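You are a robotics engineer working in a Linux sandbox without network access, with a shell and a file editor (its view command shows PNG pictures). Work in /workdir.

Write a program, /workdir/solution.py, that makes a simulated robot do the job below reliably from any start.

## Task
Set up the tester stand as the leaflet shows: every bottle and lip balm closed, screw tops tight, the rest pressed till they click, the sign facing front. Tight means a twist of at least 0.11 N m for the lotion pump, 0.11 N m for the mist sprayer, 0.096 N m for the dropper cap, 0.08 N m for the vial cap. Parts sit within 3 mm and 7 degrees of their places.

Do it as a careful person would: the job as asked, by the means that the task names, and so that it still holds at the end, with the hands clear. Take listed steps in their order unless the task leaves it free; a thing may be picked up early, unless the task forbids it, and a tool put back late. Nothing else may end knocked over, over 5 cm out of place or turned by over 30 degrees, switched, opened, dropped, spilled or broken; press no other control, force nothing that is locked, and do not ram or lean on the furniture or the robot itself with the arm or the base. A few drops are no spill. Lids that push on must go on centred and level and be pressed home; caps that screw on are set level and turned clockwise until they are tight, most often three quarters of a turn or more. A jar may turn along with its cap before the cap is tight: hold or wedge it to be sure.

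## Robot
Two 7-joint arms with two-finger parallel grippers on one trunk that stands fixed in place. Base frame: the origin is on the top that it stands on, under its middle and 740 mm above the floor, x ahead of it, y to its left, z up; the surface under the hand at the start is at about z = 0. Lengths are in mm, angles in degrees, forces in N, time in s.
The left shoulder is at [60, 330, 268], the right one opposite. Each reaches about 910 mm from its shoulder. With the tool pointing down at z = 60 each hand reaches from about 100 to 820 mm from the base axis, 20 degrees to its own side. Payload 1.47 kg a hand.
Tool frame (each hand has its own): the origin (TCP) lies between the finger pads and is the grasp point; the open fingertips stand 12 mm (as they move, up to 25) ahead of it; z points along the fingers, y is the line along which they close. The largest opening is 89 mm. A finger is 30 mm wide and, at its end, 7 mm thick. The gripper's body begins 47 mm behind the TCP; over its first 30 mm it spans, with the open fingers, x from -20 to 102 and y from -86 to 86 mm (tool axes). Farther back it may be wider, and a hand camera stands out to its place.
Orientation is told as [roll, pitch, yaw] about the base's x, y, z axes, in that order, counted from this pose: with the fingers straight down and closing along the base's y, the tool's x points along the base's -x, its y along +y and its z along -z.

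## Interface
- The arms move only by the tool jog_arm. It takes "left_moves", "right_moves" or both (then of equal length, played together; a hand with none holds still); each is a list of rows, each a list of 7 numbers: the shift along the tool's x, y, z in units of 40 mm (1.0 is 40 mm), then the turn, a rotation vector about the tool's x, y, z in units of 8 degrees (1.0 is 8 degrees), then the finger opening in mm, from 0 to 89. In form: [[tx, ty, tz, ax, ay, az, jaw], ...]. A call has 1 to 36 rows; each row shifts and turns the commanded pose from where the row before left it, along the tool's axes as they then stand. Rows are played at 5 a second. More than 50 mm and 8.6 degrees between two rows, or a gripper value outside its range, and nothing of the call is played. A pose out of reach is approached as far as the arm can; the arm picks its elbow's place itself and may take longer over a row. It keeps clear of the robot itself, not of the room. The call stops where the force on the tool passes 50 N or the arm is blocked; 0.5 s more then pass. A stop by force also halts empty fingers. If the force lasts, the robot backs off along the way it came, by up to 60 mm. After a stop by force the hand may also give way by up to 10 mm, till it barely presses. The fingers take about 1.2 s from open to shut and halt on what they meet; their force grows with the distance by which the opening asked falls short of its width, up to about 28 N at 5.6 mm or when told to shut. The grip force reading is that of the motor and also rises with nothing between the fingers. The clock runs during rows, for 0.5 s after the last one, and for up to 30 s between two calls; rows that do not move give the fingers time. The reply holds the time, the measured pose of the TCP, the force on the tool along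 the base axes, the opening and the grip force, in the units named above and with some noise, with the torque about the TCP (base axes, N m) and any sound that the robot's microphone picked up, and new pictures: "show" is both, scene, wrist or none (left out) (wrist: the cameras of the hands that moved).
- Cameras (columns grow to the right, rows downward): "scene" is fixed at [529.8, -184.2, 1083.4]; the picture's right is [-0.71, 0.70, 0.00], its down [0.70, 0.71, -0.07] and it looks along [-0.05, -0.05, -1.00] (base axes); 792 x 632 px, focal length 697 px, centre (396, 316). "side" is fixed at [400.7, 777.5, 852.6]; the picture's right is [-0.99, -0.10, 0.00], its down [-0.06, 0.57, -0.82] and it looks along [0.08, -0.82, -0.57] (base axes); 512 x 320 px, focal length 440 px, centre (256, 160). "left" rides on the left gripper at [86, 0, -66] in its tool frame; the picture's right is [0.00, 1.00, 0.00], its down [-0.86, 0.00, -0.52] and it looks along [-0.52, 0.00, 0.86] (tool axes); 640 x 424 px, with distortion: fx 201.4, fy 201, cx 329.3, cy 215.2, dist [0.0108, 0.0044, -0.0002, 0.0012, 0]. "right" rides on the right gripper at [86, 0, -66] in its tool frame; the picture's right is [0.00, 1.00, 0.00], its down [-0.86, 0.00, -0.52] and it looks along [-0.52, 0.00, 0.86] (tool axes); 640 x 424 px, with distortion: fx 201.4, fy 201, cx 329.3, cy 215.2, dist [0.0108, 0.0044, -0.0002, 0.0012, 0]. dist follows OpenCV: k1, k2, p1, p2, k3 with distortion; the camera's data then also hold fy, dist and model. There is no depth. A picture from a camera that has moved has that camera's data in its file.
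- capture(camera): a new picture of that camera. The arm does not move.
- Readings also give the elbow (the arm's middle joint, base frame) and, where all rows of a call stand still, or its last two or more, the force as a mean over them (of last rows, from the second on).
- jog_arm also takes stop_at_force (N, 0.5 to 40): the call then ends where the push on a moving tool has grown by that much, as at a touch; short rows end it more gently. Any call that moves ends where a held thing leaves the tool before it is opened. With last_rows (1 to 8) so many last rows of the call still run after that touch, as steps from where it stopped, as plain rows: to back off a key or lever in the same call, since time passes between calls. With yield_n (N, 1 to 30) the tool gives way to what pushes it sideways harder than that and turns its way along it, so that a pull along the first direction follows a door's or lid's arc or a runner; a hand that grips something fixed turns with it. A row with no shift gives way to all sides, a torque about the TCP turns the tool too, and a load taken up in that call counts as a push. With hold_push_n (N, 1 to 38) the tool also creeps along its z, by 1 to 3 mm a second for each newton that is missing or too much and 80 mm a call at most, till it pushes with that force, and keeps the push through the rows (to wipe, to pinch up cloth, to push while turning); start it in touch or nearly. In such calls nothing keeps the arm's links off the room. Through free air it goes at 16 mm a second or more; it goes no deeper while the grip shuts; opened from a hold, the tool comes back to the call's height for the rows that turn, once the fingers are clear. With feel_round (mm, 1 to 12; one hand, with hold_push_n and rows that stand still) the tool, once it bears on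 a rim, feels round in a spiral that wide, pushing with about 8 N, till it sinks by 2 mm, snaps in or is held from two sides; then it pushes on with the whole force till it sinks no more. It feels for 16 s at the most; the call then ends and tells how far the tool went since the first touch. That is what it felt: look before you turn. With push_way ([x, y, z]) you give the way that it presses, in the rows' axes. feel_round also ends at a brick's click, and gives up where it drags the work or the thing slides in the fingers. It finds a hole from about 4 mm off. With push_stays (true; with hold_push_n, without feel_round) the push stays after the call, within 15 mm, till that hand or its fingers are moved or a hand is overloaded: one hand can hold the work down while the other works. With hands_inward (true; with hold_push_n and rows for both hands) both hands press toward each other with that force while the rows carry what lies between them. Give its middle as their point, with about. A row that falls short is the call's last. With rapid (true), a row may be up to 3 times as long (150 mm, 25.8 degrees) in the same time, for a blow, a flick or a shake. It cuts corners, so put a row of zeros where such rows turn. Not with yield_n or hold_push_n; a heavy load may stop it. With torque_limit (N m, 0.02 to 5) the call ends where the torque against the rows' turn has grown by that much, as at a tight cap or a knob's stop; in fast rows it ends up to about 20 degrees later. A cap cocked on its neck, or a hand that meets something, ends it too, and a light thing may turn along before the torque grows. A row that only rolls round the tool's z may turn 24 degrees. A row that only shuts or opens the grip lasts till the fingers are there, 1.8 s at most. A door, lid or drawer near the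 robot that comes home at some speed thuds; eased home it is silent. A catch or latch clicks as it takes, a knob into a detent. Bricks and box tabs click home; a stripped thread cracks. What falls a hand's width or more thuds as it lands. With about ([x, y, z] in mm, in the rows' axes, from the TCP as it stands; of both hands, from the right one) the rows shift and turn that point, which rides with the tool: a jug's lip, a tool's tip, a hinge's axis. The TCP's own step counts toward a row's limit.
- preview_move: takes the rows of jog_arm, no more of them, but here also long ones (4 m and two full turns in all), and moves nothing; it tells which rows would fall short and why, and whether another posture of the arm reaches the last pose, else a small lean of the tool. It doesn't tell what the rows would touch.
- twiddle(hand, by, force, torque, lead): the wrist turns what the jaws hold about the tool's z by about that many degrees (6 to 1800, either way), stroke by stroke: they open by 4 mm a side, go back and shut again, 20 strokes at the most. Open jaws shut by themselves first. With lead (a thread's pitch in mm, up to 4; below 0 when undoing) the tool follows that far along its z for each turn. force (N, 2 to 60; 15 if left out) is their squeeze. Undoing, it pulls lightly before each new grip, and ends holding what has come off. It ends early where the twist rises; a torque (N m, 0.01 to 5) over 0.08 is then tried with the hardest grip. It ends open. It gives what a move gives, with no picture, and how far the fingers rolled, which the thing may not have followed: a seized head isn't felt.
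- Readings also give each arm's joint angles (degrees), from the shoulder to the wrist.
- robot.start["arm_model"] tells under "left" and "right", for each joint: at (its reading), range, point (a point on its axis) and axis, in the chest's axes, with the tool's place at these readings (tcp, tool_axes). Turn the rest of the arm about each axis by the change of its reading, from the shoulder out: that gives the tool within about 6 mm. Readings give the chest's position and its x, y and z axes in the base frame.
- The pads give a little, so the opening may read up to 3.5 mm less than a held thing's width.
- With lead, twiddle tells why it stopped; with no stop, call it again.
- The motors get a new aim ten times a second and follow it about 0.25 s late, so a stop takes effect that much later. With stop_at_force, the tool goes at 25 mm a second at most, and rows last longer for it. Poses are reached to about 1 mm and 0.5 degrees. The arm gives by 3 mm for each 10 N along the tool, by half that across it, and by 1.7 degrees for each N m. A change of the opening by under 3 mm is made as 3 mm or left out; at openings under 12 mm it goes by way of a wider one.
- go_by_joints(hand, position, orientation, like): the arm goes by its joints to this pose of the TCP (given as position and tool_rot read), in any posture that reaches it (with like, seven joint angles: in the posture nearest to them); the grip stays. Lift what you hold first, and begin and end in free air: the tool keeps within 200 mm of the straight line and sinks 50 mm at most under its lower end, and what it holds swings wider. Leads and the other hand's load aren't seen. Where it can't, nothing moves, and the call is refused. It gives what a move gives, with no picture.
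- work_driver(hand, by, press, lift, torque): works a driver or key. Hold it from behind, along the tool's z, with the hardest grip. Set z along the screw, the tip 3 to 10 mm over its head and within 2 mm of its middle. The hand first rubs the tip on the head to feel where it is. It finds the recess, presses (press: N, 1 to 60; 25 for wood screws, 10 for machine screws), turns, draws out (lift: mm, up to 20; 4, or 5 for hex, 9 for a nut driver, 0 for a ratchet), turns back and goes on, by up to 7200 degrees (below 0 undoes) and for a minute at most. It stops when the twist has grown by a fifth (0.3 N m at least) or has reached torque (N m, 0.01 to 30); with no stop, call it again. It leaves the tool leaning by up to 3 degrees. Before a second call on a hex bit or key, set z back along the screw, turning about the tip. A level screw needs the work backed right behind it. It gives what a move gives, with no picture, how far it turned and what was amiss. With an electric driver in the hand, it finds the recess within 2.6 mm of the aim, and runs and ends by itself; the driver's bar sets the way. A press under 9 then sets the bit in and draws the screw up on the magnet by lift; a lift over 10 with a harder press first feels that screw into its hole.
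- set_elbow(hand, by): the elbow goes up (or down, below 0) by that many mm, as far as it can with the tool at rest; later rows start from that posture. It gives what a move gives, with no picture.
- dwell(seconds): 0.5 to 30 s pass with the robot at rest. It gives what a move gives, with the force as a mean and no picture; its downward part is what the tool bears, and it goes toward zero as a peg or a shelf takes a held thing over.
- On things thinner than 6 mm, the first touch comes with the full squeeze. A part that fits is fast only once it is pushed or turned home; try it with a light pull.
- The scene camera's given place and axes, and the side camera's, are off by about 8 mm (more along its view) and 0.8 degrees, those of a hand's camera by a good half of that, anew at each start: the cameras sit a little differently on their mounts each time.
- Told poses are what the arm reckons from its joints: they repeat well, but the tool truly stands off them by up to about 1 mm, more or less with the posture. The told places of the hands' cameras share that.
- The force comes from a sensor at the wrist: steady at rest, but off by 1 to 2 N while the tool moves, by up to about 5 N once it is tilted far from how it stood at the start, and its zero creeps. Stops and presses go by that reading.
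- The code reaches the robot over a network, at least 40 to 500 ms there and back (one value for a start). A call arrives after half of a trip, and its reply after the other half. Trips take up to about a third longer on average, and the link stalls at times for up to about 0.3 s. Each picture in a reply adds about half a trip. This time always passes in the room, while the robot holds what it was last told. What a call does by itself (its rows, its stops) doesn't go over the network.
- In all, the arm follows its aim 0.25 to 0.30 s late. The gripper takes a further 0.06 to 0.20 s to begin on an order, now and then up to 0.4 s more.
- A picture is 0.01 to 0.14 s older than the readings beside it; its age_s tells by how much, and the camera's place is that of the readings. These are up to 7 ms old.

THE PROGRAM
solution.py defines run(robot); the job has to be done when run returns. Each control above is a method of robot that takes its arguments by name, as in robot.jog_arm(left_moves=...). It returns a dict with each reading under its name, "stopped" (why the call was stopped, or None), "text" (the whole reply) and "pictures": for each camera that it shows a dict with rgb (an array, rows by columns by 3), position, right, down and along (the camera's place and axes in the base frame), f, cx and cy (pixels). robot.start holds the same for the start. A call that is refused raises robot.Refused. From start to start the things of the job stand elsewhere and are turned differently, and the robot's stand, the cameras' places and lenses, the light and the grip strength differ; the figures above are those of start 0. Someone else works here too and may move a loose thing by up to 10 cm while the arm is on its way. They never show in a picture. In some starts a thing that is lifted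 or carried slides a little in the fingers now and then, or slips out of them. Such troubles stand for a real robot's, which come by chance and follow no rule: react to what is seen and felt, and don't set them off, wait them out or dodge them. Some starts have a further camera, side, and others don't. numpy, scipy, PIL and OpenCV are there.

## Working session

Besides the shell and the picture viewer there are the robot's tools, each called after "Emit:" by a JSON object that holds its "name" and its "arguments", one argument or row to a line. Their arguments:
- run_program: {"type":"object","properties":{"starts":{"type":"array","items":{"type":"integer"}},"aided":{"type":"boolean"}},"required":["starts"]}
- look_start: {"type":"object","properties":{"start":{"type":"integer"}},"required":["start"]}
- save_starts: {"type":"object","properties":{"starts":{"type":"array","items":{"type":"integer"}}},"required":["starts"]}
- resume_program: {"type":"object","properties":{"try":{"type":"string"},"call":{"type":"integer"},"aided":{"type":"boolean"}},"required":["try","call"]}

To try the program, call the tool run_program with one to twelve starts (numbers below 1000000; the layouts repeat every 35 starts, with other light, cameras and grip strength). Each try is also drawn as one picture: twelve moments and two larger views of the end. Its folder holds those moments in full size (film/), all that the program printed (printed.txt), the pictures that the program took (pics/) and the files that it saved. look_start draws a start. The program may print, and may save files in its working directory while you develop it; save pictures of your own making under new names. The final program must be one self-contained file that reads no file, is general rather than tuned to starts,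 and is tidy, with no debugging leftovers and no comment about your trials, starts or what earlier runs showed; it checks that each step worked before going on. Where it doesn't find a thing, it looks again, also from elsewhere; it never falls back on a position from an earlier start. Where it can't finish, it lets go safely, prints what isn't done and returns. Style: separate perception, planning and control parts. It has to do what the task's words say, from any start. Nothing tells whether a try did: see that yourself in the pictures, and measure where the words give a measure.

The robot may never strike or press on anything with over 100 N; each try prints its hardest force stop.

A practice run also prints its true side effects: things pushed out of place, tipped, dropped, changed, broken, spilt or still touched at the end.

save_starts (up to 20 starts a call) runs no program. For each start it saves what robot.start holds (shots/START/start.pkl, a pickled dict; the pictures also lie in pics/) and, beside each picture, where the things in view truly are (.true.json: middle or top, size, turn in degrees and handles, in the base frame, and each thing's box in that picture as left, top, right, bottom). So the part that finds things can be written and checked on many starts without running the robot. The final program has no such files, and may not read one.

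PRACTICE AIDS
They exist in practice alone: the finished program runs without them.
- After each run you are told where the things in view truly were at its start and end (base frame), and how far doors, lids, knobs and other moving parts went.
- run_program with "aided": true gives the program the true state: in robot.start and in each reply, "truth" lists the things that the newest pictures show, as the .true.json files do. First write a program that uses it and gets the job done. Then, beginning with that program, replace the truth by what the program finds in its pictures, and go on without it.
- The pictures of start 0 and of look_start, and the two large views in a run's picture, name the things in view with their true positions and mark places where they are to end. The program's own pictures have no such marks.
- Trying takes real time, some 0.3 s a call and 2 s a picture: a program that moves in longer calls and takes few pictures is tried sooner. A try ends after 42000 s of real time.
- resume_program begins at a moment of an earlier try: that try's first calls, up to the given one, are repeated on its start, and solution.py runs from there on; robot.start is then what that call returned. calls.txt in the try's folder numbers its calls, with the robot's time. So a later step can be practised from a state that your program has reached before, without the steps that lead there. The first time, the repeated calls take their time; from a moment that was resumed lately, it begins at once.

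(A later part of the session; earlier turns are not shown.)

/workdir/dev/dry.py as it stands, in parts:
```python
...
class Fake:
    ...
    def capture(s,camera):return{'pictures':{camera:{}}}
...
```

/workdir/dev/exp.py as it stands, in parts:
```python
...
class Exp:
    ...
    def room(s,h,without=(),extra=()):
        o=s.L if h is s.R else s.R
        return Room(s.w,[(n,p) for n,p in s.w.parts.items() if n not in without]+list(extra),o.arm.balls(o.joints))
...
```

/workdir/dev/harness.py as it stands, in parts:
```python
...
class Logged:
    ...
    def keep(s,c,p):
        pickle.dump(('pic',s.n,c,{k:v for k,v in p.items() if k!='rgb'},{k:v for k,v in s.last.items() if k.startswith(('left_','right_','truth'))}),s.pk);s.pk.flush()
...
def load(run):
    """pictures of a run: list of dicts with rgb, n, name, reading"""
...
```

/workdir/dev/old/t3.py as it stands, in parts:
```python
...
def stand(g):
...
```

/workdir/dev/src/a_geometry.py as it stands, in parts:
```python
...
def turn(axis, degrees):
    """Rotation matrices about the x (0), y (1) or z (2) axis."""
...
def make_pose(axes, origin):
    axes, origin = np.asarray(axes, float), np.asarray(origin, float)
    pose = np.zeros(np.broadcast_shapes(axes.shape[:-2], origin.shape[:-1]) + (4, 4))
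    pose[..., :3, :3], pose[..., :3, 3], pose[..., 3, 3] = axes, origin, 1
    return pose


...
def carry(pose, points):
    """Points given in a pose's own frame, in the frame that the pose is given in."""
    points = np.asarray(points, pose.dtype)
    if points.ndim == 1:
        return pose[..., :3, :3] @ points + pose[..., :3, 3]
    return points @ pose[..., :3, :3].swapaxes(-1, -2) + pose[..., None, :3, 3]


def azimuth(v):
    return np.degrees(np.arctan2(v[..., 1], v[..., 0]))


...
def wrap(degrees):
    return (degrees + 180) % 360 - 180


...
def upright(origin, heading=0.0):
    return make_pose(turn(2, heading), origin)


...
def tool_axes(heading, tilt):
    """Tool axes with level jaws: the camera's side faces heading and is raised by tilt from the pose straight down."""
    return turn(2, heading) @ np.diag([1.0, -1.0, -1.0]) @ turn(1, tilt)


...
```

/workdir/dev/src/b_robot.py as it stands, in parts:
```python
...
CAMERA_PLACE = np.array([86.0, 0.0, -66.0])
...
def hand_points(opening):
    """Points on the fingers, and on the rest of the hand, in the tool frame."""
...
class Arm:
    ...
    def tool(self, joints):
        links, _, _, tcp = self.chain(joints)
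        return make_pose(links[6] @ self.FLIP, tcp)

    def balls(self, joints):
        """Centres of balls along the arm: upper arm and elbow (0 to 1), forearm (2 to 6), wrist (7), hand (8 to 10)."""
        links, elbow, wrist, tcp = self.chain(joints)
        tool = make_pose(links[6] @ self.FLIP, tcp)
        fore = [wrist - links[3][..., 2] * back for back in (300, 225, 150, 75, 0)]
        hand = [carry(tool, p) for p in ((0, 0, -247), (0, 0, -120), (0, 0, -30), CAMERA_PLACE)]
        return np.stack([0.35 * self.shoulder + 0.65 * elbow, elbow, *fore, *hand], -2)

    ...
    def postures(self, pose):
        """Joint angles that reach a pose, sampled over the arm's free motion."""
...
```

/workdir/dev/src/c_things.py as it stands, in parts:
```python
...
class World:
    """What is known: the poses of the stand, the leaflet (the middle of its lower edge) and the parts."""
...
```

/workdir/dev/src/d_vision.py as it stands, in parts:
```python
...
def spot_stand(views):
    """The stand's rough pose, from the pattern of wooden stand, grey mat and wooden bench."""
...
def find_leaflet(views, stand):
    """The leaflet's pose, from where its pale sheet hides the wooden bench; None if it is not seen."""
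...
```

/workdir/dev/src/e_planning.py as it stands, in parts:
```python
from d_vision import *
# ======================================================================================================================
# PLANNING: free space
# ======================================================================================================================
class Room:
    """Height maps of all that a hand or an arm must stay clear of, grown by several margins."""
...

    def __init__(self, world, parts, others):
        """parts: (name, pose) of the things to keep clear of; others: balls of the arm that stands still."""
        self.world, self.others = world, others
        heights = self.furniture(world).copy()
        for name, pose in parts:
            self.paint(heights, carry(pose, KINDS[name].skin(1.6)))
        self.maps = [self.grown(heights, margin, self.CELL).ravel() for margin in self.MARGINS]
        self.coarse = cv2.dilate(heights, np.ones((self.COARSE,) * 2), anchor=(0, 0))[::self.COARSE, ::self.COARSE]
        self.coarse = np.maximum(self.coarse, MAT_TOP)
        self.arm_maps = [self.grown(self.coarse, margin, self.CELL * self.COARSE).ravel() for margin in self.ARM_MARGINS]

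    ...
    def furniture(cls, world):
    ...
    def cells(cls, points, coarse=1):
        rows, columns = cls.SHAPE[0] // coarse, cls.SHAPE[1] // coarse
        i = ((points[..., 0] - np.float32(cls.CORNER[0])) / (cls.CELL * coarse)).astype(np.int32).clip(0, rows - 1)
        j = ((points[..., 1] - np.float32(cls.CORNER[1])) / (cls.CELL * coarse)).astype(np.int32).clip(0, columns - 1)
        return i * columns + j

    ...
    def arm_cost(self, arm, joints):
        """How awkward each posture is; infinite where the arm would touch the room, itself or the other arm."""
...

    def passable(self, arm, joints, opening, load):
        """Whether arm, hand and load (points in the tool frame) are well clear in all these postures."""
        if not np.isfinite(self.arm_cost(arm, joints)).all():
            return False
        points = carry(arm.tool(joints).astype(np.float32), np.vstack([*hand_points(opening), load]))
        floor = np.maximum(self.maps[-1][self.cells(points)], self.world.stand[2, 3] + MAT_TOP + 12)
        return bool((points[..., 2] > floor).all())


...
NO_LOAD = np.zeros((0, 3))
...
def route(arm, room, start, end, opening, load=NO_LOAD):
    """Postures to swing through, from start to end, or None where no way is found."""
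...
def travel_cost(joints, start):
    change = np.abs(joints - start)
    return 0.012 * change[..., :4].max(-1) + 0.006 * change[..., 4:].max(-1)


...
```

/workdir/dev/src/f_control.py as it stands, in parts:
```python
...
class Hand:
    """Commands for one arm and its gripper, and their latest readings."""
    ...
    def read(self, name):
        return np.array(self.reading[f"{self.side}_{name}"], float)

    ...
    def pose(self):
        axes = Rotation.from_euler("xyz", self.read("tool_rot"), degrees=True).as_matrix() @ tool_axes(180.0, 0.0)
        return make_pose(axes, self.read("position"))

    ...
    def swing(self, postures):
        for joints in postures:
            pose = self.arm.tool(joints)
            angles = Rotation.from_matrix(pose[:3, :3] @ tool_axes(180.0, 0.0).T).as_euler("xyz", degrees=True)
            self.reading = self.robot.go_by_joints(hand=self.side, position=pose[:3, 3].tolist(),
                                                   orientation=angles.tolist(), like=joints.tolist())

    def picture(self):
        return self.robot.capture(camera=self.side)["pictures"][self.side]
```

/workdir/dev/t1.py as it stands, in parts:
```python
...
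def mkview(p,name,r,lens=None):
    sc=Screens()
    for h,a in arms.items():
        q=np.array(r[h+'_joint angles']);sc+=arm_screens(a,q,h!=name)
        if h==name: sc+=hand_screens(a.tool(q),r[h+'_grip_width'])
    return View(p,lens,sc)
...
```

```bash
cd /workdir/dev; cat harness.py exp.py dry.py t1.py show.py mont.py; cat ../solution.py
```

```text
"""Development only: logs every robot call and keeps the pictures."""
import sys,time,pickle,re,os,json,numpy as np
sys.path.insert(0,'/workdir/dev/src')
np.set_printoptions(precision=1,suppress=True,linewidth=220)
def f(v,n=1): return '['+','.join(f'{x:.{n}f}' for x in v)+']'
class Logged:
    def __init__(s,robot,quiet=True):
        s._r=robot;s.start=robot.start;s.Refused=robot.Refused;s.n=0;s.t0=time.time();s.last=robot.start
        s.out=open('out.txt','w',buffering=1);s.pk=open('pics.pkl','wb');s.real=sys.stdout
        if quiet: sys.stdout=s.out
        pickle.dump(('start',{k:v for k,v in robot.start.items() if k!='pictures'}),s.pk)
        for c,p in robot.start.get('pictures',{}).items(): s.keep(c,p)
    def keep(s,c,p):
        pickle.dump(('pic',s.n,c,{k:v for k,v in p.items() if k!='rgb'},{k:v for k,v in s.last.items() if k.startswith(('left_','right_','truth'))}),s.pk);s.pk.flush()
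    def __getattr__(s,name):
        fn=getattr(s._r,name)
        def call(**kw):
            s.n+=1
            try: r=fn(**kw)
            except s._r.Refused as e:
                print(f'#{s.n} {name} REFUSED',e,file=s.out);raise
            if 'left_position' in r: s.last=r
            for c,p in (r.get('pictures') or {}).items(): s.keep(c,p)
            if name=='capture': print(f'#{s.n} pic {kw["camera"]}',file=s.out);return r
            if name=='preview_move': return r
            hs=[kw['hand']] if 'hand' in kw else [h for h in('left','right') if h+'_moves' in kw] or ['right']
            o={k:v for k,v in kw.items() if k not in('hand','left_moves','right_moves','position','orientation','like')}
            for h in hs:
                ex=[l for l in r['text'].split('\n') if l.strip() and not l.startswith(('t:','left_','right_','chest')) and 'joints allow a turn' not in l]
                ex=' | '.join(ex);ex=ex.replace('the force on the tool changed by as much as was asked','touch');ex=re.sub(r"; the commanded pose[^|]*","",ex);ex=re.sub(r"stopped in row (\d+) \(\w+ hand\):",r"STOP\1",ex)
                rows=kw.get(h+'_moves');dq=f" dq{np.abs(np.array(kw['like'])-r[h+'_joint angles']).max():.0f}" if 'like' in kw else ''
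                print(f"#{s.n} {r['t']:.0f}s {h[0].upper()} {'jog%d'%len(rows) if rows else name[:7]}{dq} {o or ''} p{f(r[h+'_position'])} r{f(r[h+'_tool_rot'],0)} F{f(r[h+'_contact_force'])} M{f(r[h+'_moment'],3)} w{r[h+'_grip_width']} g{r[h+'_grip_force']:.0f} {ex}",file=s.out)
            return r
        return call
def load(run):
    """pictures of a run: list of dicts with rgb, n, name, reading"""
    import cv2,glob
    d=glob.glob(f'/workdir/runs/{run}*')[0] if not run.startswith('/') else run
    out=[];fh=open(d+'/pics.pkl','rb');files=sorted(glob.glob(d+'/pics/*.png'),key=lambda x:int(x.split('/')[-1].split('_')[0]))
    by={}
    for x in files: by.setdefault(x.split('_')[-1][:-4],[]).append(x)
    while True:
        try: e=pickle.load(fh)
        except EOFError: break
        if e[0]=='pic':
            _,n,c,p,r=e;p.update(n=n,name=c,reading=r,file=by[c].pop(0));p['rgb']=cv2.imread(p['file'])[:,:,::-1].copy();out.append(p)
    return out
"""Development only: hand-set world of start 0 and simple skills for physics experiments."""
from harness import *
from f_control import *
ST=upright([515.55,-332.75,0],135)
def S(*u): return carry(ST,np.array(u,float))
def lying(mid,az,name):
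    a=direction(az+135);return along(S(*mid)-a*KINDS[name].height/2,a)
def world0():
    w=World(ST,ST@upright([30,231,0],-2.5))
    for n,u in {'lotion bottle':(-190.7,84,8),'mist bottle':(-260,84,8),'serum bottle':(-320.1,83.3,8),'scent vial':(12.9,-153.6,8),'pink tube':(-129.9,-105.5,8),'yellow tube':(-308.1,-27.7,8),'green tube':(-334.2,21.1,8),'purple tube':(-26.7,-131,8),'wide cover':(183.4,-70.9,8),'mist sprayer':(251.9,89.7,11),'yellow cap':(266.2,-110.4,8),'purple cap':(235.7,-145.8,8),'green cap':(185,125,8),'pink cap':(335,172,0)}.items(): w.parts[n]=upright(S(*u))
    w.parts['sign']=ST@upright([0,119.5,8])
    w.parts['lotion pump']=lying((271.7,-48.9,21.5),-72,'lotion pump')
    w.parts['vial cap']=lying((324.1,-74.4,18.5),-65,'vial cap')
    w.parts['roller insert']=lying((391.2,-56.7,7.5),-62,'roller insert')
    w.parts['dropper cap']=lying((167.8,66.3,19.5),100,'dropper cap')
    w.parts['slim cover']=lying((379.2,129.3,11),45,'slim cover')
    return w
def resumed(w,names):
    for n in names: w.parts[n]=w.home(n)
class Exp:
    def __init__(s,robot,world=None):
        s.robot=Logged(robot);s.R=Hand(s.robot,'right');s.L=Hand(s.robot,'left');s.w=world or world0()
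    def room(s,h,without=(),extra=()):
        o=s.L if h is s.R else s.R
        return Room(s.w,[(n,p) for n,p in s.w.parts.items() if n not in without]+list(extra),o.arm.balls(o.joints))
    def go(s,h,q,load=NO_LOAD,without=()):
        way=route(h.arm,s.room(h,without),h.joints,q,round(h.jaw),load)
        if way is None: raise Trouble('no route')
        h.swing(way)
    def goto(s,h,pose,load=NO_LOAD,without=()):
        room=s.room(h,without);Q=h.arm.postures(pose);c=room.arm_cost(h.arm,Q)+travel_cost(Q,h.joints)
        assert np.isfinite(c.min()),'no posture'
        s.go(h,Q[c.argmin()],load,without)
    def plan(s,n,target=None,lowest=None,h=None):
        h=h or s.R;k=KINDS[n];target=s.w.home(n) if target is None else target
        t=time.process_time()
        p=plan_transfer(h.arm,s.room(h,extra=[(n,target)]),k,h.joints,s.w.parts[n],target,target[2,3]+k.reach if lowest is None else lowest)
        if p is None: raise Trouble('no plan '+n)
        d=lambda st:(round(azimuth(st.low[:3,0])-135),round(np.degrees(np.arcsin(st.low[2,0]))),st.opening,round(st.cost,1),st.joints.round())
        print('PLAN',n,f'{time.process_time()-t:.2f}s cost {p.cost:.1f} hold',p.hold[:3,3],d(p.pick),d(p.place));return p
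    def pick(s,n,p,h=None,look=True):
        h=h or s.R
        s.go(h,p.pick.joints)
        if look: h.picture()
        if abs(h.jaw-p.pick.opening)>3: h.set_jaw(p.pick.opening)
        h.move(shifted(p.pick.low,UP*25),p.pick.opening,pace=30)
        if look: h.picture()
        h.move(p.pick.low,stop_at_force=6)
        h.set_jaw(0);h.move(p.pick.high)
    def over(s,n,p,gap,h=None):
        h=h or s.R
        s.go(h,p.place.joints,carry(p.hold,KINDS[n].skin(8)),[n]);h.move(shifted(p.place.low,UP*gap),pace=30);h.picture()
    def leave(s,n,p,h=None):
        h=h or s.R
        s.w.parts[n]=h.pose@p.hold;print('SET',n,carry(np.linalg.inv(ST),s.w.parts[n][:3,3]))
        h.set_jaw(p.place.opening);h.move(p.place.high)
    def seat(s,n,gap=22,more=4):
        p=s.plan(n);s.pick(n,p,look=False);s.over(n,p,gap);s.R.move(shifted(p.place.low,-UP*more),stop_at_force=5);s.leave(n,p)
    def side(s,h,target,dists=(150,180,210,250,300),tilts=(95,110,80),without=()):
        room=s.room(h,without);best=None
        for d in dists:
          for t in tilts:
            for hd in range(0,360,15):
                ax=tool_axes(hd,t);cam=target-d*(ax@[-.52,0,.86]);pose=make_pose(ax,cam-ax@CAMERA_PLACE)
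                if room.hand_cost(pose[None],round(h.jaw))[0]>0 or pose[2,3]<70: continue
                Q=h.arm.postures(pose)
                if not len(Q): continue
                c=room.arm_cost(h.arm,Q)+.3*travel_cost(Q,h.joints)+d/30
                if best is None or c.min()<best[0]: best=(c.min(),Q[c.argmin()],d,t,hd)
        print('SIDE',best);s.go(h,best[1],without=without);return h.picture()
    def twist(s,by,per=10,h=None,**kw):
        h=h or s.R;p=h.pose;n=int(np.ceil(abs(by)/per))
        return h.play([p@upright([0,0,0],by*(i+1)/n) for i in range(n)],**kw)
    def plan_turn(s,n,tipz,by=180,h=None):
        h=h or s.R;k=KINDS[n];room=s.room(h);c=s.w.parts[n][:3,3].copy();c[2]=tipz+fingertip(k.width);op=round(k.width+12)
        hd=np.arange(0,360,10.);poses=make_pose(tool_axes(hd,0.),c);cost=room.hand_cost(poses,op);print('turn costs',cost)
        opts=sorted([(max(cost[(i-j)%36] for j in range(by//10+1)),poses[i],op) for i in range(36)],key=lambda o:o[0])
        st=best_stroke(h.arm,room,[o for o in opts if np.isfinite(o[0])],h.joints,turn_by=by);print('TURN',azimuth(st.low[:3,0])-135,st.cost,st.joints);return st
    def crop(s,files):pass
    def nudge(s,d,h=None,rest=3,**kw):
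        h=h or s.R;return h.play([shifted(h.pose,np.array(d,float))],rest=rest,**kw)
"""Development only: python dry.py RUN runs solution.py on a kinematic stand-in from the end of that run."""
import sys,os,runpy,re;sys.path.insert(0,'/workdir/dev')
from harness import *
from b_robot import *
class Fake:
    class Refused(Exception):pass
    def __init__(s,q):
        s.q=q;s.w={'left':45.,'right':45.};s.arm={h:Arm(h) for h in q};s.start=s.rd()
    def rd(s):
        r={'t':0,'stopped':None,'text':'','pictures':{}}
        for h in s.q:
            T=s.arm[h].tool(s.q[h]);r.update({h+'_position':T[:3,3],h+'_tool_rot':Rotation.from_matrix(T[:3,:3]@tool_axes(180.,0.).T).as_euler('xyz',degrees=True),h+'_joint angles':s.q[h],h+'_grip_width':s.w[h],h+'_grip_force':0,h+'_contact_force':[0,0,0],h+'_moment':[0,0,0]})
        return r
    def go_by_joints(s,hand,position,orientation,like): s.q[hand]=np.array(like);return s.rd()
    def dwell(s,**k):return s.rd()
    def twiddle(s,**k):return s.rd()
    def capture(s,camera):return{'pictures':{camera:{}}}
    def jog_arm(s,**k):
        for h in s.q:
            if h+'_moves' not in k:continue
            T=s.arm[h].tool(s.q[h]);P=[];assert 1<=len(k[h+'_moves'])<=36
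            for r in k[h+'_moves']:
                r=np.array(r);assert np.linalg.norm(r[:3])*40<=50 and np.linalg.norm(r[3:6])*8<=(24 if np.abs(r[:5]).max()<1e-6 else 8.6),r
                T=T@make_pose(Rotation.from_rotvec(r[3:6]*8,degrees=True).as_matrix(),r[:3]*40);P.append(T);s.w[h]=r[6] or 20
            tr,ok=s.arm[h].follow(s.q[h][None],P);s.q[h]=tr[0,-1]
            if not ok[0] or s.arm[h].slack(tr).min()<0:print('!!! jog leaves the reach',s.q[h])
        return s.rd()
if __name__=='__main__':
    r=load(sys.argv[1]);r=[p for p in r if p['n']<=(int(sys.argv[2]) if len(sys.argv)>2 else 1e9)][-1]['reading'];os.chdir('/tmp')
    try: runpy.run_path('/workdir/solution.py')['run'](Fake({h:np.array(r[h+'_joint angles']) for h in('left','right')}))
    finally:
        sys.stdout=sys.__stdout__;print(''.join(l[:200].rstrip()+'\n' for l in open('out.txt') if not l.startswith('#')))
from harness import *
from d_vision import *
from mont import mont
arms={h:Arm(h) for h in('left','right')}
def mkview(p,name,r,lens=None):
    sc=Screens()
    for h,a in arms.items():
        q=np.array(r[h+'_joint angles']);sc+=arm_screens(a,q,h!=name)
        if h==name: sc+=hand_screens(a.tool(q),r[h+'_grip_width'])
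    return View(p,lens,sc)
if __name__=='__main__':
  out=[]
  for s in range(35):
    d=pickle.load(open(f'/workdir/shots/{s}/start.pkl','rb'))
    V=[mkview(p,c,d) for c,p in d['pictures'].items()]
    t=time.time();st=spot_stand(V);t1=time.time();lf=find_leaflet(V,st)
    L=np.linalg.inv(st)@lf if lf is not None else np.eye(4)
    print(s,len(V),st[:2,3],round(azimuth(st[:3,0]),1),'leaf',L[:2,3],round(azimuth(L[:3,0]),1),f'{t1-t:.1f} {time.time()-t1:.1f}',end=' | ' if s%2==0 else '\n')
    im=V[0].rgb[:,:,::-1].copy()
    if lf is not None:
        for u in V[0].project(carry(lf,rectangle_outline(-210,210,0,297,5,8)[0]@turn(0,60.).T)): cv2.circle(im,tuple(int(x) for x in u),3,(0,0,255),-1)
    c=V[0].project(carry(st,[0,230,60.])).astype(int);out.append(cv2.resize(cv2.getRectSubPix(im,(480,360),tuple(map(float,c))),(220,165),interpolation=cv2.INTER_AREA))
  mont(out,7,'/workdir/pics/m.png')
import sys;sys.path.insert(0,'/workdir/dev')
from harness import *;from mont import mont;import cv2
run,cam,x0,y0,w,h,sc,cols=sys.argv[1:9];x0,y0,w,h,cols=map(int,(x0,y0,w,h,cols));sel=[int(a) for a in sys.argv[9:]]
P=[p for p in load(run) if p['n']>0 and cam in(p['name'],'all') and(not sel or p['n'] in sel)];o=[]
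for p in P:
    i=cv2.resize(p['rgb'][y0:y0+h,x0:x0+w,::-1],None,fx=float(sc),fy=float(sc),interpolation=cv2.INTER_CUBIC);cv2.putText(i,str(p['n']),(3,14),0,.5,(0,0,255));o.append(i)
mont(o,cols,'/workdir/pics/m.png')
import sys,cv2,numpy as np
def mont(ims,cols,out,scale=1):
    h=max(i.shape[0] for i in ims);w=max(i.shape[1] for i in ims)
    ims=[cv2.copyMakeBorder(i,0,h-i.shape[0],0,w-i.shape[1],0) for i in ims]
    while len(ims)%cols: ims.append(ims[0]*0)
    m=np.vstack([np.hstack(ims[i:i+cols]) for i in range(0,len(ims),cols)])
    if scale!=1: m=cv2.resize(m,None,fx=scale,fy=scale,interpolation=cv2.INTER_CUBIC if scale>1 else cv2.INTER_AREA)
    cv2.imwrite(out,m)
if __name__=='__main__':
    ims=[]
    for f in sys.argv[3:]:
        i=cv2.imread(f);cv2.putText(i,f.split('/')[-1][:-4],(4,14),0,.5,(0,0,255),1);ims.append(i)
    mont(ims,int(sys.argv[1]),'/workdir/pics/m.png',float(sys.argv[2]))
import sys; sys.path.insert(0,'/workdir/dev')
from exp import *
def run(robot):
    x=Exp(robot);R,L=x.R,x.L;resumed(x.w,list(KINDS)[:4])
    for n in('yellow tube','purple tube'): x.seat(n,gap=25,more=12)
    for n in('purple cap','yellow cap'):
        tube=x.w.parts[KINDS[n].on];tg=upright(x.w.home(n)[:3,3]*[1,1,0]+UP*(tube[2,3]+44))
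        p=x.plan(n,tg);x.pick(n,p);x.over(n,p,30)
        x.side(L,tg[:3,3],dists=(200,230,260,300))
        R.move(shifted(p.place.low,-UP*10),stop_at_force=3);L.picture();print('touch foot',(R.pose@p.hold)[2,3]);tot=np.zeros(3)
        if n=='purple cap':
            for i in range(7):
                d=np.array([-.38,.0,-1])*2.5;x.nudge(d,rest=2);tot+=d
            L.picture();x.nudge(-tot*.9)
        x.leave(n,p);L.picture()
        T=make_pose(p.place.low[:3,:3],tg[:3,3]+UP*(16+fingertip(0)));R.set_jaw(0);R.move(shifted(T,UP*20));R.move(shifted(T,-UP*10),stop_at_force=3);print('top',R.position[2]-fingertip(0))
        tot=np.zeros(3)
        for i in range(8):
            d=np.array([-.38,.0,-1])*3;x.nudge(d,rest=2);tot+=d
            if R.read('contact_force')[2]>33:break
        L.picture();x.nudge(-tot);R.move(p.place.high,40);L.picture()
        x.goto(L,make_pose(tool_axes(-60,20),[400,200,250]))
    x.seat('sign',gap=25,more=12)
    x.side(L,S(0,40,80),dists=(250,300))
    print(R.reading.keys())
```

View /workdir/start0/pics/000_scene.png

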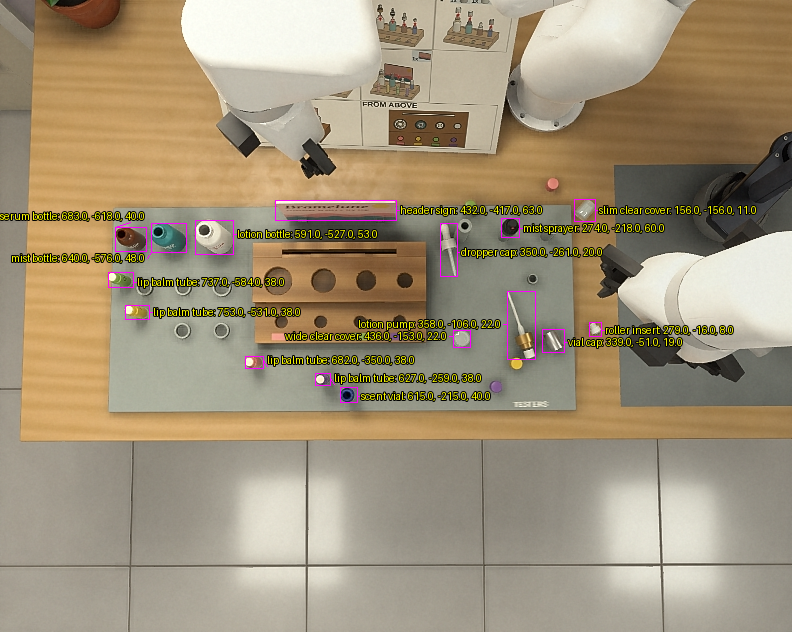

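```bash
cd /workdir/dev; python - <<'E'
import re
p='src/e_planning.py';s=open(p).read()
s=s.replace('''    def __init__(self, world, parts, others):
        """parts: (name, pose) of the things to keep clear of; others: balls of the arm that stands still."""
        self.world, self.others = world, others
        heights = self.furniture(world).copy()
''','''    def __init__(self, world, parts, others, blanket=NOTHING):
        """parts: (name, pose) of the things to keep clear of; others: balls of the arm that stands still;
        blanket: a height to keep above everywhere."""
        self.world, self.others = world, others
        heights = np.maximum(self.furniture(world), np.float32(blanket))
''')
s=s.replace('''# ======================================================================================================================
# PLANNING: grips''','''def plan_view(arm, room, target, start, opening, outlooks, load=NO_LOAD):
    """The best posture from which the hand's camera looks at target, or None.

    outlooks: (heading, tilt, distance, cost) for each way that the camera may stand.
    """
    heading, tilt, distance, costs = np.array(outlooks, float).T
    axes = tool_axes(heading, tilt)
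    sight = axes @ turn(1, -CAMERA_TILT)[:, 2]
    poses = make_pose(axes, target - distance[:, None] * sight - axes @ CAMERA_PLACE)
    clear = np.flatnonzero(room.roomy(poses, opening, load))
    best, limit = None, np.inf
    for i in clear[np.argsort(costs[clear], kind="stable")]:
        joints = arm.postures(poses[i]) if costs[i] < limit - 0.5 else []
        if len(joints):
            cost = room.arm_cost(arm, joints) + travel_cost(joints, start) + costs[i]
            if cost.min() < limit:
                best, limit = joints[cost.argmin()], cost.min()
    return best


# ======================================================================================================================
# PLANNING: grips''')
s=s.replace('''    def passable(self, arm, joints, opening, load):
        """Whether arm, hand and load (points in the tool frame) are well clear in all these postures."""
        if not np.isfinite(self.arm_cost(arm, joints)).all():
            return False
        points = carry(arm.tool(joints).astype(np.float32), np.vstack([*hand_points(opening), load]))
        floor = np.maximum(self.maps[-1][self.cells(points)], self.world.stand[2, 3] + MAT_TOP + 12)
        return bool((points[..., 2] > floor).all())
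''','''    def roomy(self, poses, opening, load):
        """For each pose, whether the hand and its load (points in the tool frame) are well clear of everything."""
        points = carry(poses.astype(np.float32), np.vstack([*hand_points(opening), load]))
        floor = np.maximum(self.maps[-1][self.cells(points)], self.world.stand[2, 3] + MAT_TOP + 12)
        return (points[..., 2] > floor).all(1)

    def passable(self, arm, joints, opening, load):
        """Whether arm, hand and load are well clear in all these postures."""
        return np.isfinite(self.arm_cost(arm, joints)).all() and self.roomy(arm.tool(joints), opening, load).all()
''')
open(p,'w').write(s)
p='harness.py';s=open(p).read()
s=s.replace("            for c,p in (r.get('pictures') or {}).items(): s.keep(c,p)","            if 'truth' in r: s.last=dict(s.last,truth=r['truth'])\n            for c,p in (r.get('pictures') or {}).items(): s.keep(c,p)")
open(p,'w').write(s)
E
cat ../shots/0/pics/000_scene.true.json | head -c 900; ls ../shots/0/pics; python -c "
import numpy as np,sys;sys.path.insert(0,'src')
from a_geometry import *
print(turn(1,-31.)[:,2])"
```

```text
{"time_s": 0.0, "things": [{"name": "lotion bottle", "centre": [591.0, -527.0, 53.0], "size": [40.0, 40.0, 90.0], "yaw": 135.0, "tilt": 0, "foot_top_z": [8.0, 98.0], "box": [195, 220, 233, 254]}, {"name": "mist bottle", "centre": [640.0, -576.0, 48.0], "size": [34.0, 34.0, 80.0], "yaw": 135.0, "tilt": 0, "foot_top_z": [8.0, 88.0], "box": [151, 223, 186, 252]}, {"name": "serum bottle", "centre": [683.0, -618.0, 40.0], "size": [28.0, 28.0, 64.0], "yaw": 135.0, "tilt": 0, "foot_top_z": [8.0, 72.0], "box": [115, 227, 146, 251]}, {"name": "scent vial", "centre": [615.0, -215.0, 40.0], "size": [21.0, 21.0, 64.0], "yaw": 170.0, "tilt": 0, "foot_top_z":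 [8.0, 72.0], "box": [340, 387, 357, 402]}, {"name": "lip balm tube", "centre": [682.0, -350.0, 38.0], "size": [17.0, 17.0, 60.0], "yaw": 8.0, "tilt": 0, "foot_top_z": [8.0, 68.0], "box": [245, 356, 263, 368]}, {"name": "lip balm tube", "centre": 000_left.json
000_left.png
000_left.true.json
000_right.json
000_right.png
000_right.true.json
000_scene.json
000_scene.png
000_scene.true.json
000_side.json
000_side.png
000_side.true.json
[-0.51503807  0.          0.8571673 ]
```

```bash
cd /workdir/dev; cat > collect.py <<'E'
"""Development only: survey plus close-ups, aided."""
from harness import *
from f_control import *
from t1 import mkview
NAMES={'header sign':'sign','wide clear cover':'wide cover','slim clear cover':'slim cover','lip balm tube':'pink tube'}
def collect(robot,close=True):
    robot=Logged(robot);H={s:Hand(robot,s) for s in('left','right')};R,L=H['right'],H['left']
    V=[mkview(p,c,robot.start) for c,p in robot.start['pictures'].items()]
    st=spot_stand(V);w=World(st,find_leaflet(V,st));S=lambda*u:carry(st,np.array(u,float))
    def room(h,parts=(),blanket=120):
        o=L if h is R else R
        return Room(w,parts,o.arm.balls(o.joints),blanket)
    def view(h,rm,t,out):
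        q=plan_view(h.arm,rm,t,h.joints,89,out)
        if q is None: print('NO VIEW',h.side,carry(np.linalg.inv(st),t));return
        way=route(h.arm,rm,h.joints,q,89)
        if way is None: print('NO ROUTE');return
        h.swing(way);p=h.picture();print('VIEW',h.side,carry(np.linalg.inv(st),t),'cam',carry(np.linalg.inv(st),np.array(p['position'])));return p
    down=[(hd,t,d,abs(t-31)*.1+(d-250)*.03) for hd in range(0,360,15) for t in(31,20,10,42) for d in(250,275,300)]
    truth={}
    def note():
        for t in robot.last.get('truth',[]): truth[t['name'] if t['name']!='lip balm tube' else str(np.round(np.array(t['centre'])/15))]=t
    for u in((210,-50),(330,-60),(350,110)): view(L,room(L),S(*u,8),down);note()
    def park(h,pose):
        rm=room(h);Q=h.arm.postures(pose);c=rm.arm_cost(h.arm,Q)+travel_cost(Q,h.joints);h.swing(route(h.arm,rm,h.joints,Q[c.argmin()],89))
    park(L,make_pose(tool_axes(-60,20),[400,200,250]))
    for u in((-320,-20),(-170,-20),(-20,-40),(120,0),(240,60)):
        view(R,room(R),S(*u,8),down);note()
        if u[0]==-320: pass
    park(R,make_pose(tool_axes(60,20),[250,-700,330]));robot.capture(camera='scene');note()
    if not close: return
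    parts=[]
    for t in truth.values():
        n=NAMES.get(t['name'],t['name'])
        if n in KINDS and t['foot_top_z'][1]>45:
            c=np.array(t['centre'])
            if n=='sign': parts.append((n,st@upright([0,119.5,8])))
            else: parts+=[('lotion bottle',upright([c[0],c[1],t['foot_top_z'][1]-90]))]
    for t in truth.values():
        n=NAMES.get(t['name'],t['name'])
        if n in KINDS and (KINDS[n].on or t['tilt']>10):
            c=np.array(t['centre']);print('PART',n,t)
            rm=room(R,parts,38);p=view(R,rm,c,[(hd,tl,d,abs(tl-20)*.03+d*.05) for hd in range(0,360,15) for tl in(20,5,35) for d in(130,150,175,200,240)])
            if p is None: continue
            h0=azimuth(R.pose[:3,0])
            view(R,rm,c,[(hd,tl,d,abs(tl-75)*.05+d*.05+abs(abs(wrap(hd-h0))-100)*.02) for hd in range(0,360,15) for tl in(65,75,85) for d in(130,150,175,200,240)])
E
cat > ../solution.py <<'E'
import sys; sys.path.insert(0,'/workdir/dev')
from collect import *
def run(robot): collect(robot)
E
python - <<'E'
import pickle,sys,os
sys.path.insert(0,'/workdir/dev')
from dry import *
import collect,json
d=pickle.load(open('/workdir/shots/0/start.pkl','rb'))
F=Fake({h:np.array(d[h+'_joint angles']) for h in('left','right')});F.w={'left':89,'right':89};F.start=dict(d)
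tr=json.load(open('/workdir/shots/0/pics/000_scene.true.json'))['things']
F.capture=lambda camera:{'pictures':{camera:{'position':carry(F.arm[camera].tool(F.q[camera]),CAMERA_PLACE) if camera in F.q else 0}},'truth':tr}
os.chdir('/tmp');t=time.time()
try: collect.collect(F)
finally:
    sys.stdout=sys.__stdout__;print(''.join(l[:130].rstrip()+'\n' for l in open('out.txt') if not l.startswith('#')),time.time()-t)
E
```

```text
VIEW left [210. -50.   8.] cam [210. -50. 258.]
VIEW left [330. -60.   8.] cam [330. -60. 258.]
VIEW left [350. 110.   8.] cam [350. 110. 258.]
VIEW right [-320.  -20.    8.] cam [-320.  -20.  258.]
VIEW right [-170.  -20.    8.] cam [-170.  -20.  258.]
VIEW right [-20. -40.   8.] cam [-20. -40. 258.]
VIEW right [120.   0.   8.] cam [120.   0. 258.]
VIEW right [240.  60.   8.] cam [240.  60. 258.]
 2.315596103668213Traceback (most recent call last):
  File "<stdin>", line 10, in <module>
  File "/workdir/dev/collect.py", line 30, in collect
    park(R,make_pose(tool_axes(60,20),[250,-700,330]));robot.capture(camera='scene');note()
    ~~~~^^^^^^^^^^^^^^^^^^^^^^^^^^^^^^^^^^^^^^^^^^^^^^
  File "/workdir/dev/collect.py", line 25, in park
    rm=room(h);Q=h.arm.postures(pose);c=rm.arm_cost(h.arm,Q)+travel_cost(Q,h.joints);h.swing(route(h.arm,rm,h.joints,Q[c.argmin()],89))
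                                                                                     ~~~~~~~^^^^^^^^^^^^^^^^^^^^^^^^^^^^^^^^^^^^^^^^^^^
  File "/workdir/dev/src/f_control.py", line 64, in swing
    for joints in postures:
                  ^^^^^^^^
TypeError: 'NoneType' object is not iterable
```

```bash
cd /workdir/dev; sed -i 's/park(R,make_pose(tool_axes(60,20),\[250,-700,330\]))/park(R,make_pose(tool_axes(180,0),S(-40,130,300)))/' collect.py
cat > drycollect.py <<'E'
import pickle,sys,os
sys.path.insert(0,'/workdir/dev')
from dry import *
import collect,json
for s in map(int,sys.argv[1:]):
  d=pickle.load(open(f'/workdir/shots/{s}/start.pkl','rb'))
  F=Fake({h:np.array(d[h+'_joint angles']) for h in('left','right')});F.w={'left':89,'right':89};F.start=dict(d)
  tr=json.load(open(f'/workdir/shots/{s}/pics/000_scene.true.json'))['things']
  F.capture=lambda camera:{'pictures':{camera:{'position':carry(F.arm[camera].tool(F.q[camera]),CAMERA_PLACE) if camera in F.q else 0}},'truth':tr}
  os.chdir('/tmp');t=time.time()
  try: collect.collect(F)
  finally:
    sys.stdout=sys.__stdout__;L=[l for l in open('out.txt')];print(s,sum('VIEW ' in l for l in L),[l for l in L if l.startswith(('NO','!!!'))],time.time()-t)
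E
python drycollect.py 0 1 2 3; python - <<'E'
import json
for s in range(35):
    tr=json.load(open(f'/workdir/shots/{s}/pics/000_scene.true.json'))['things']
    print(s,' '.join(f"{t['name'].split()[0]}{t['tilt']}" for t in tr if t['tilt']>3 and not(t['tilt']==90 and t['name'].split()[0] in('dropper','roller','vial','slim') or t['tilt']==90 and 'pump' in t['name'])),end=' | ')
E
```

```text
0 22 [] 2.6412341594696045
1 22 ['NO ROUTE\n', 'NO ROUTE\n'] 2.7909317016601562
2 24 [] 2.4679882526397705
3 20 ['NO ROUTE\n'] 2.9651565551757812
0  | 1 lip90 | 2 serum90 | 3  | 4  | 5 scent90 | 6 lip90 lip90 | 7  | 8  | 9  | 10  | 11  | 12 lip90 roller131 | 13  | 14  | 15  | 16 slim109 | 17  | 18 serum90 lip90 | 19 serum90 lip90 lotion87 | 20 serum90 wide90 roller71 | 21 lip90 vial109 | 22 lip90 | 23 lip90 lotion79 | 24 slim89 | 25 serum90 lip90 | 26 scent90 lip90 | 27 serum90 | 28  | 29 wide90 vial109 | 30 serum90 slim180 dropper83 | 31  | 32 scent90 | 33  | 34  | 
```

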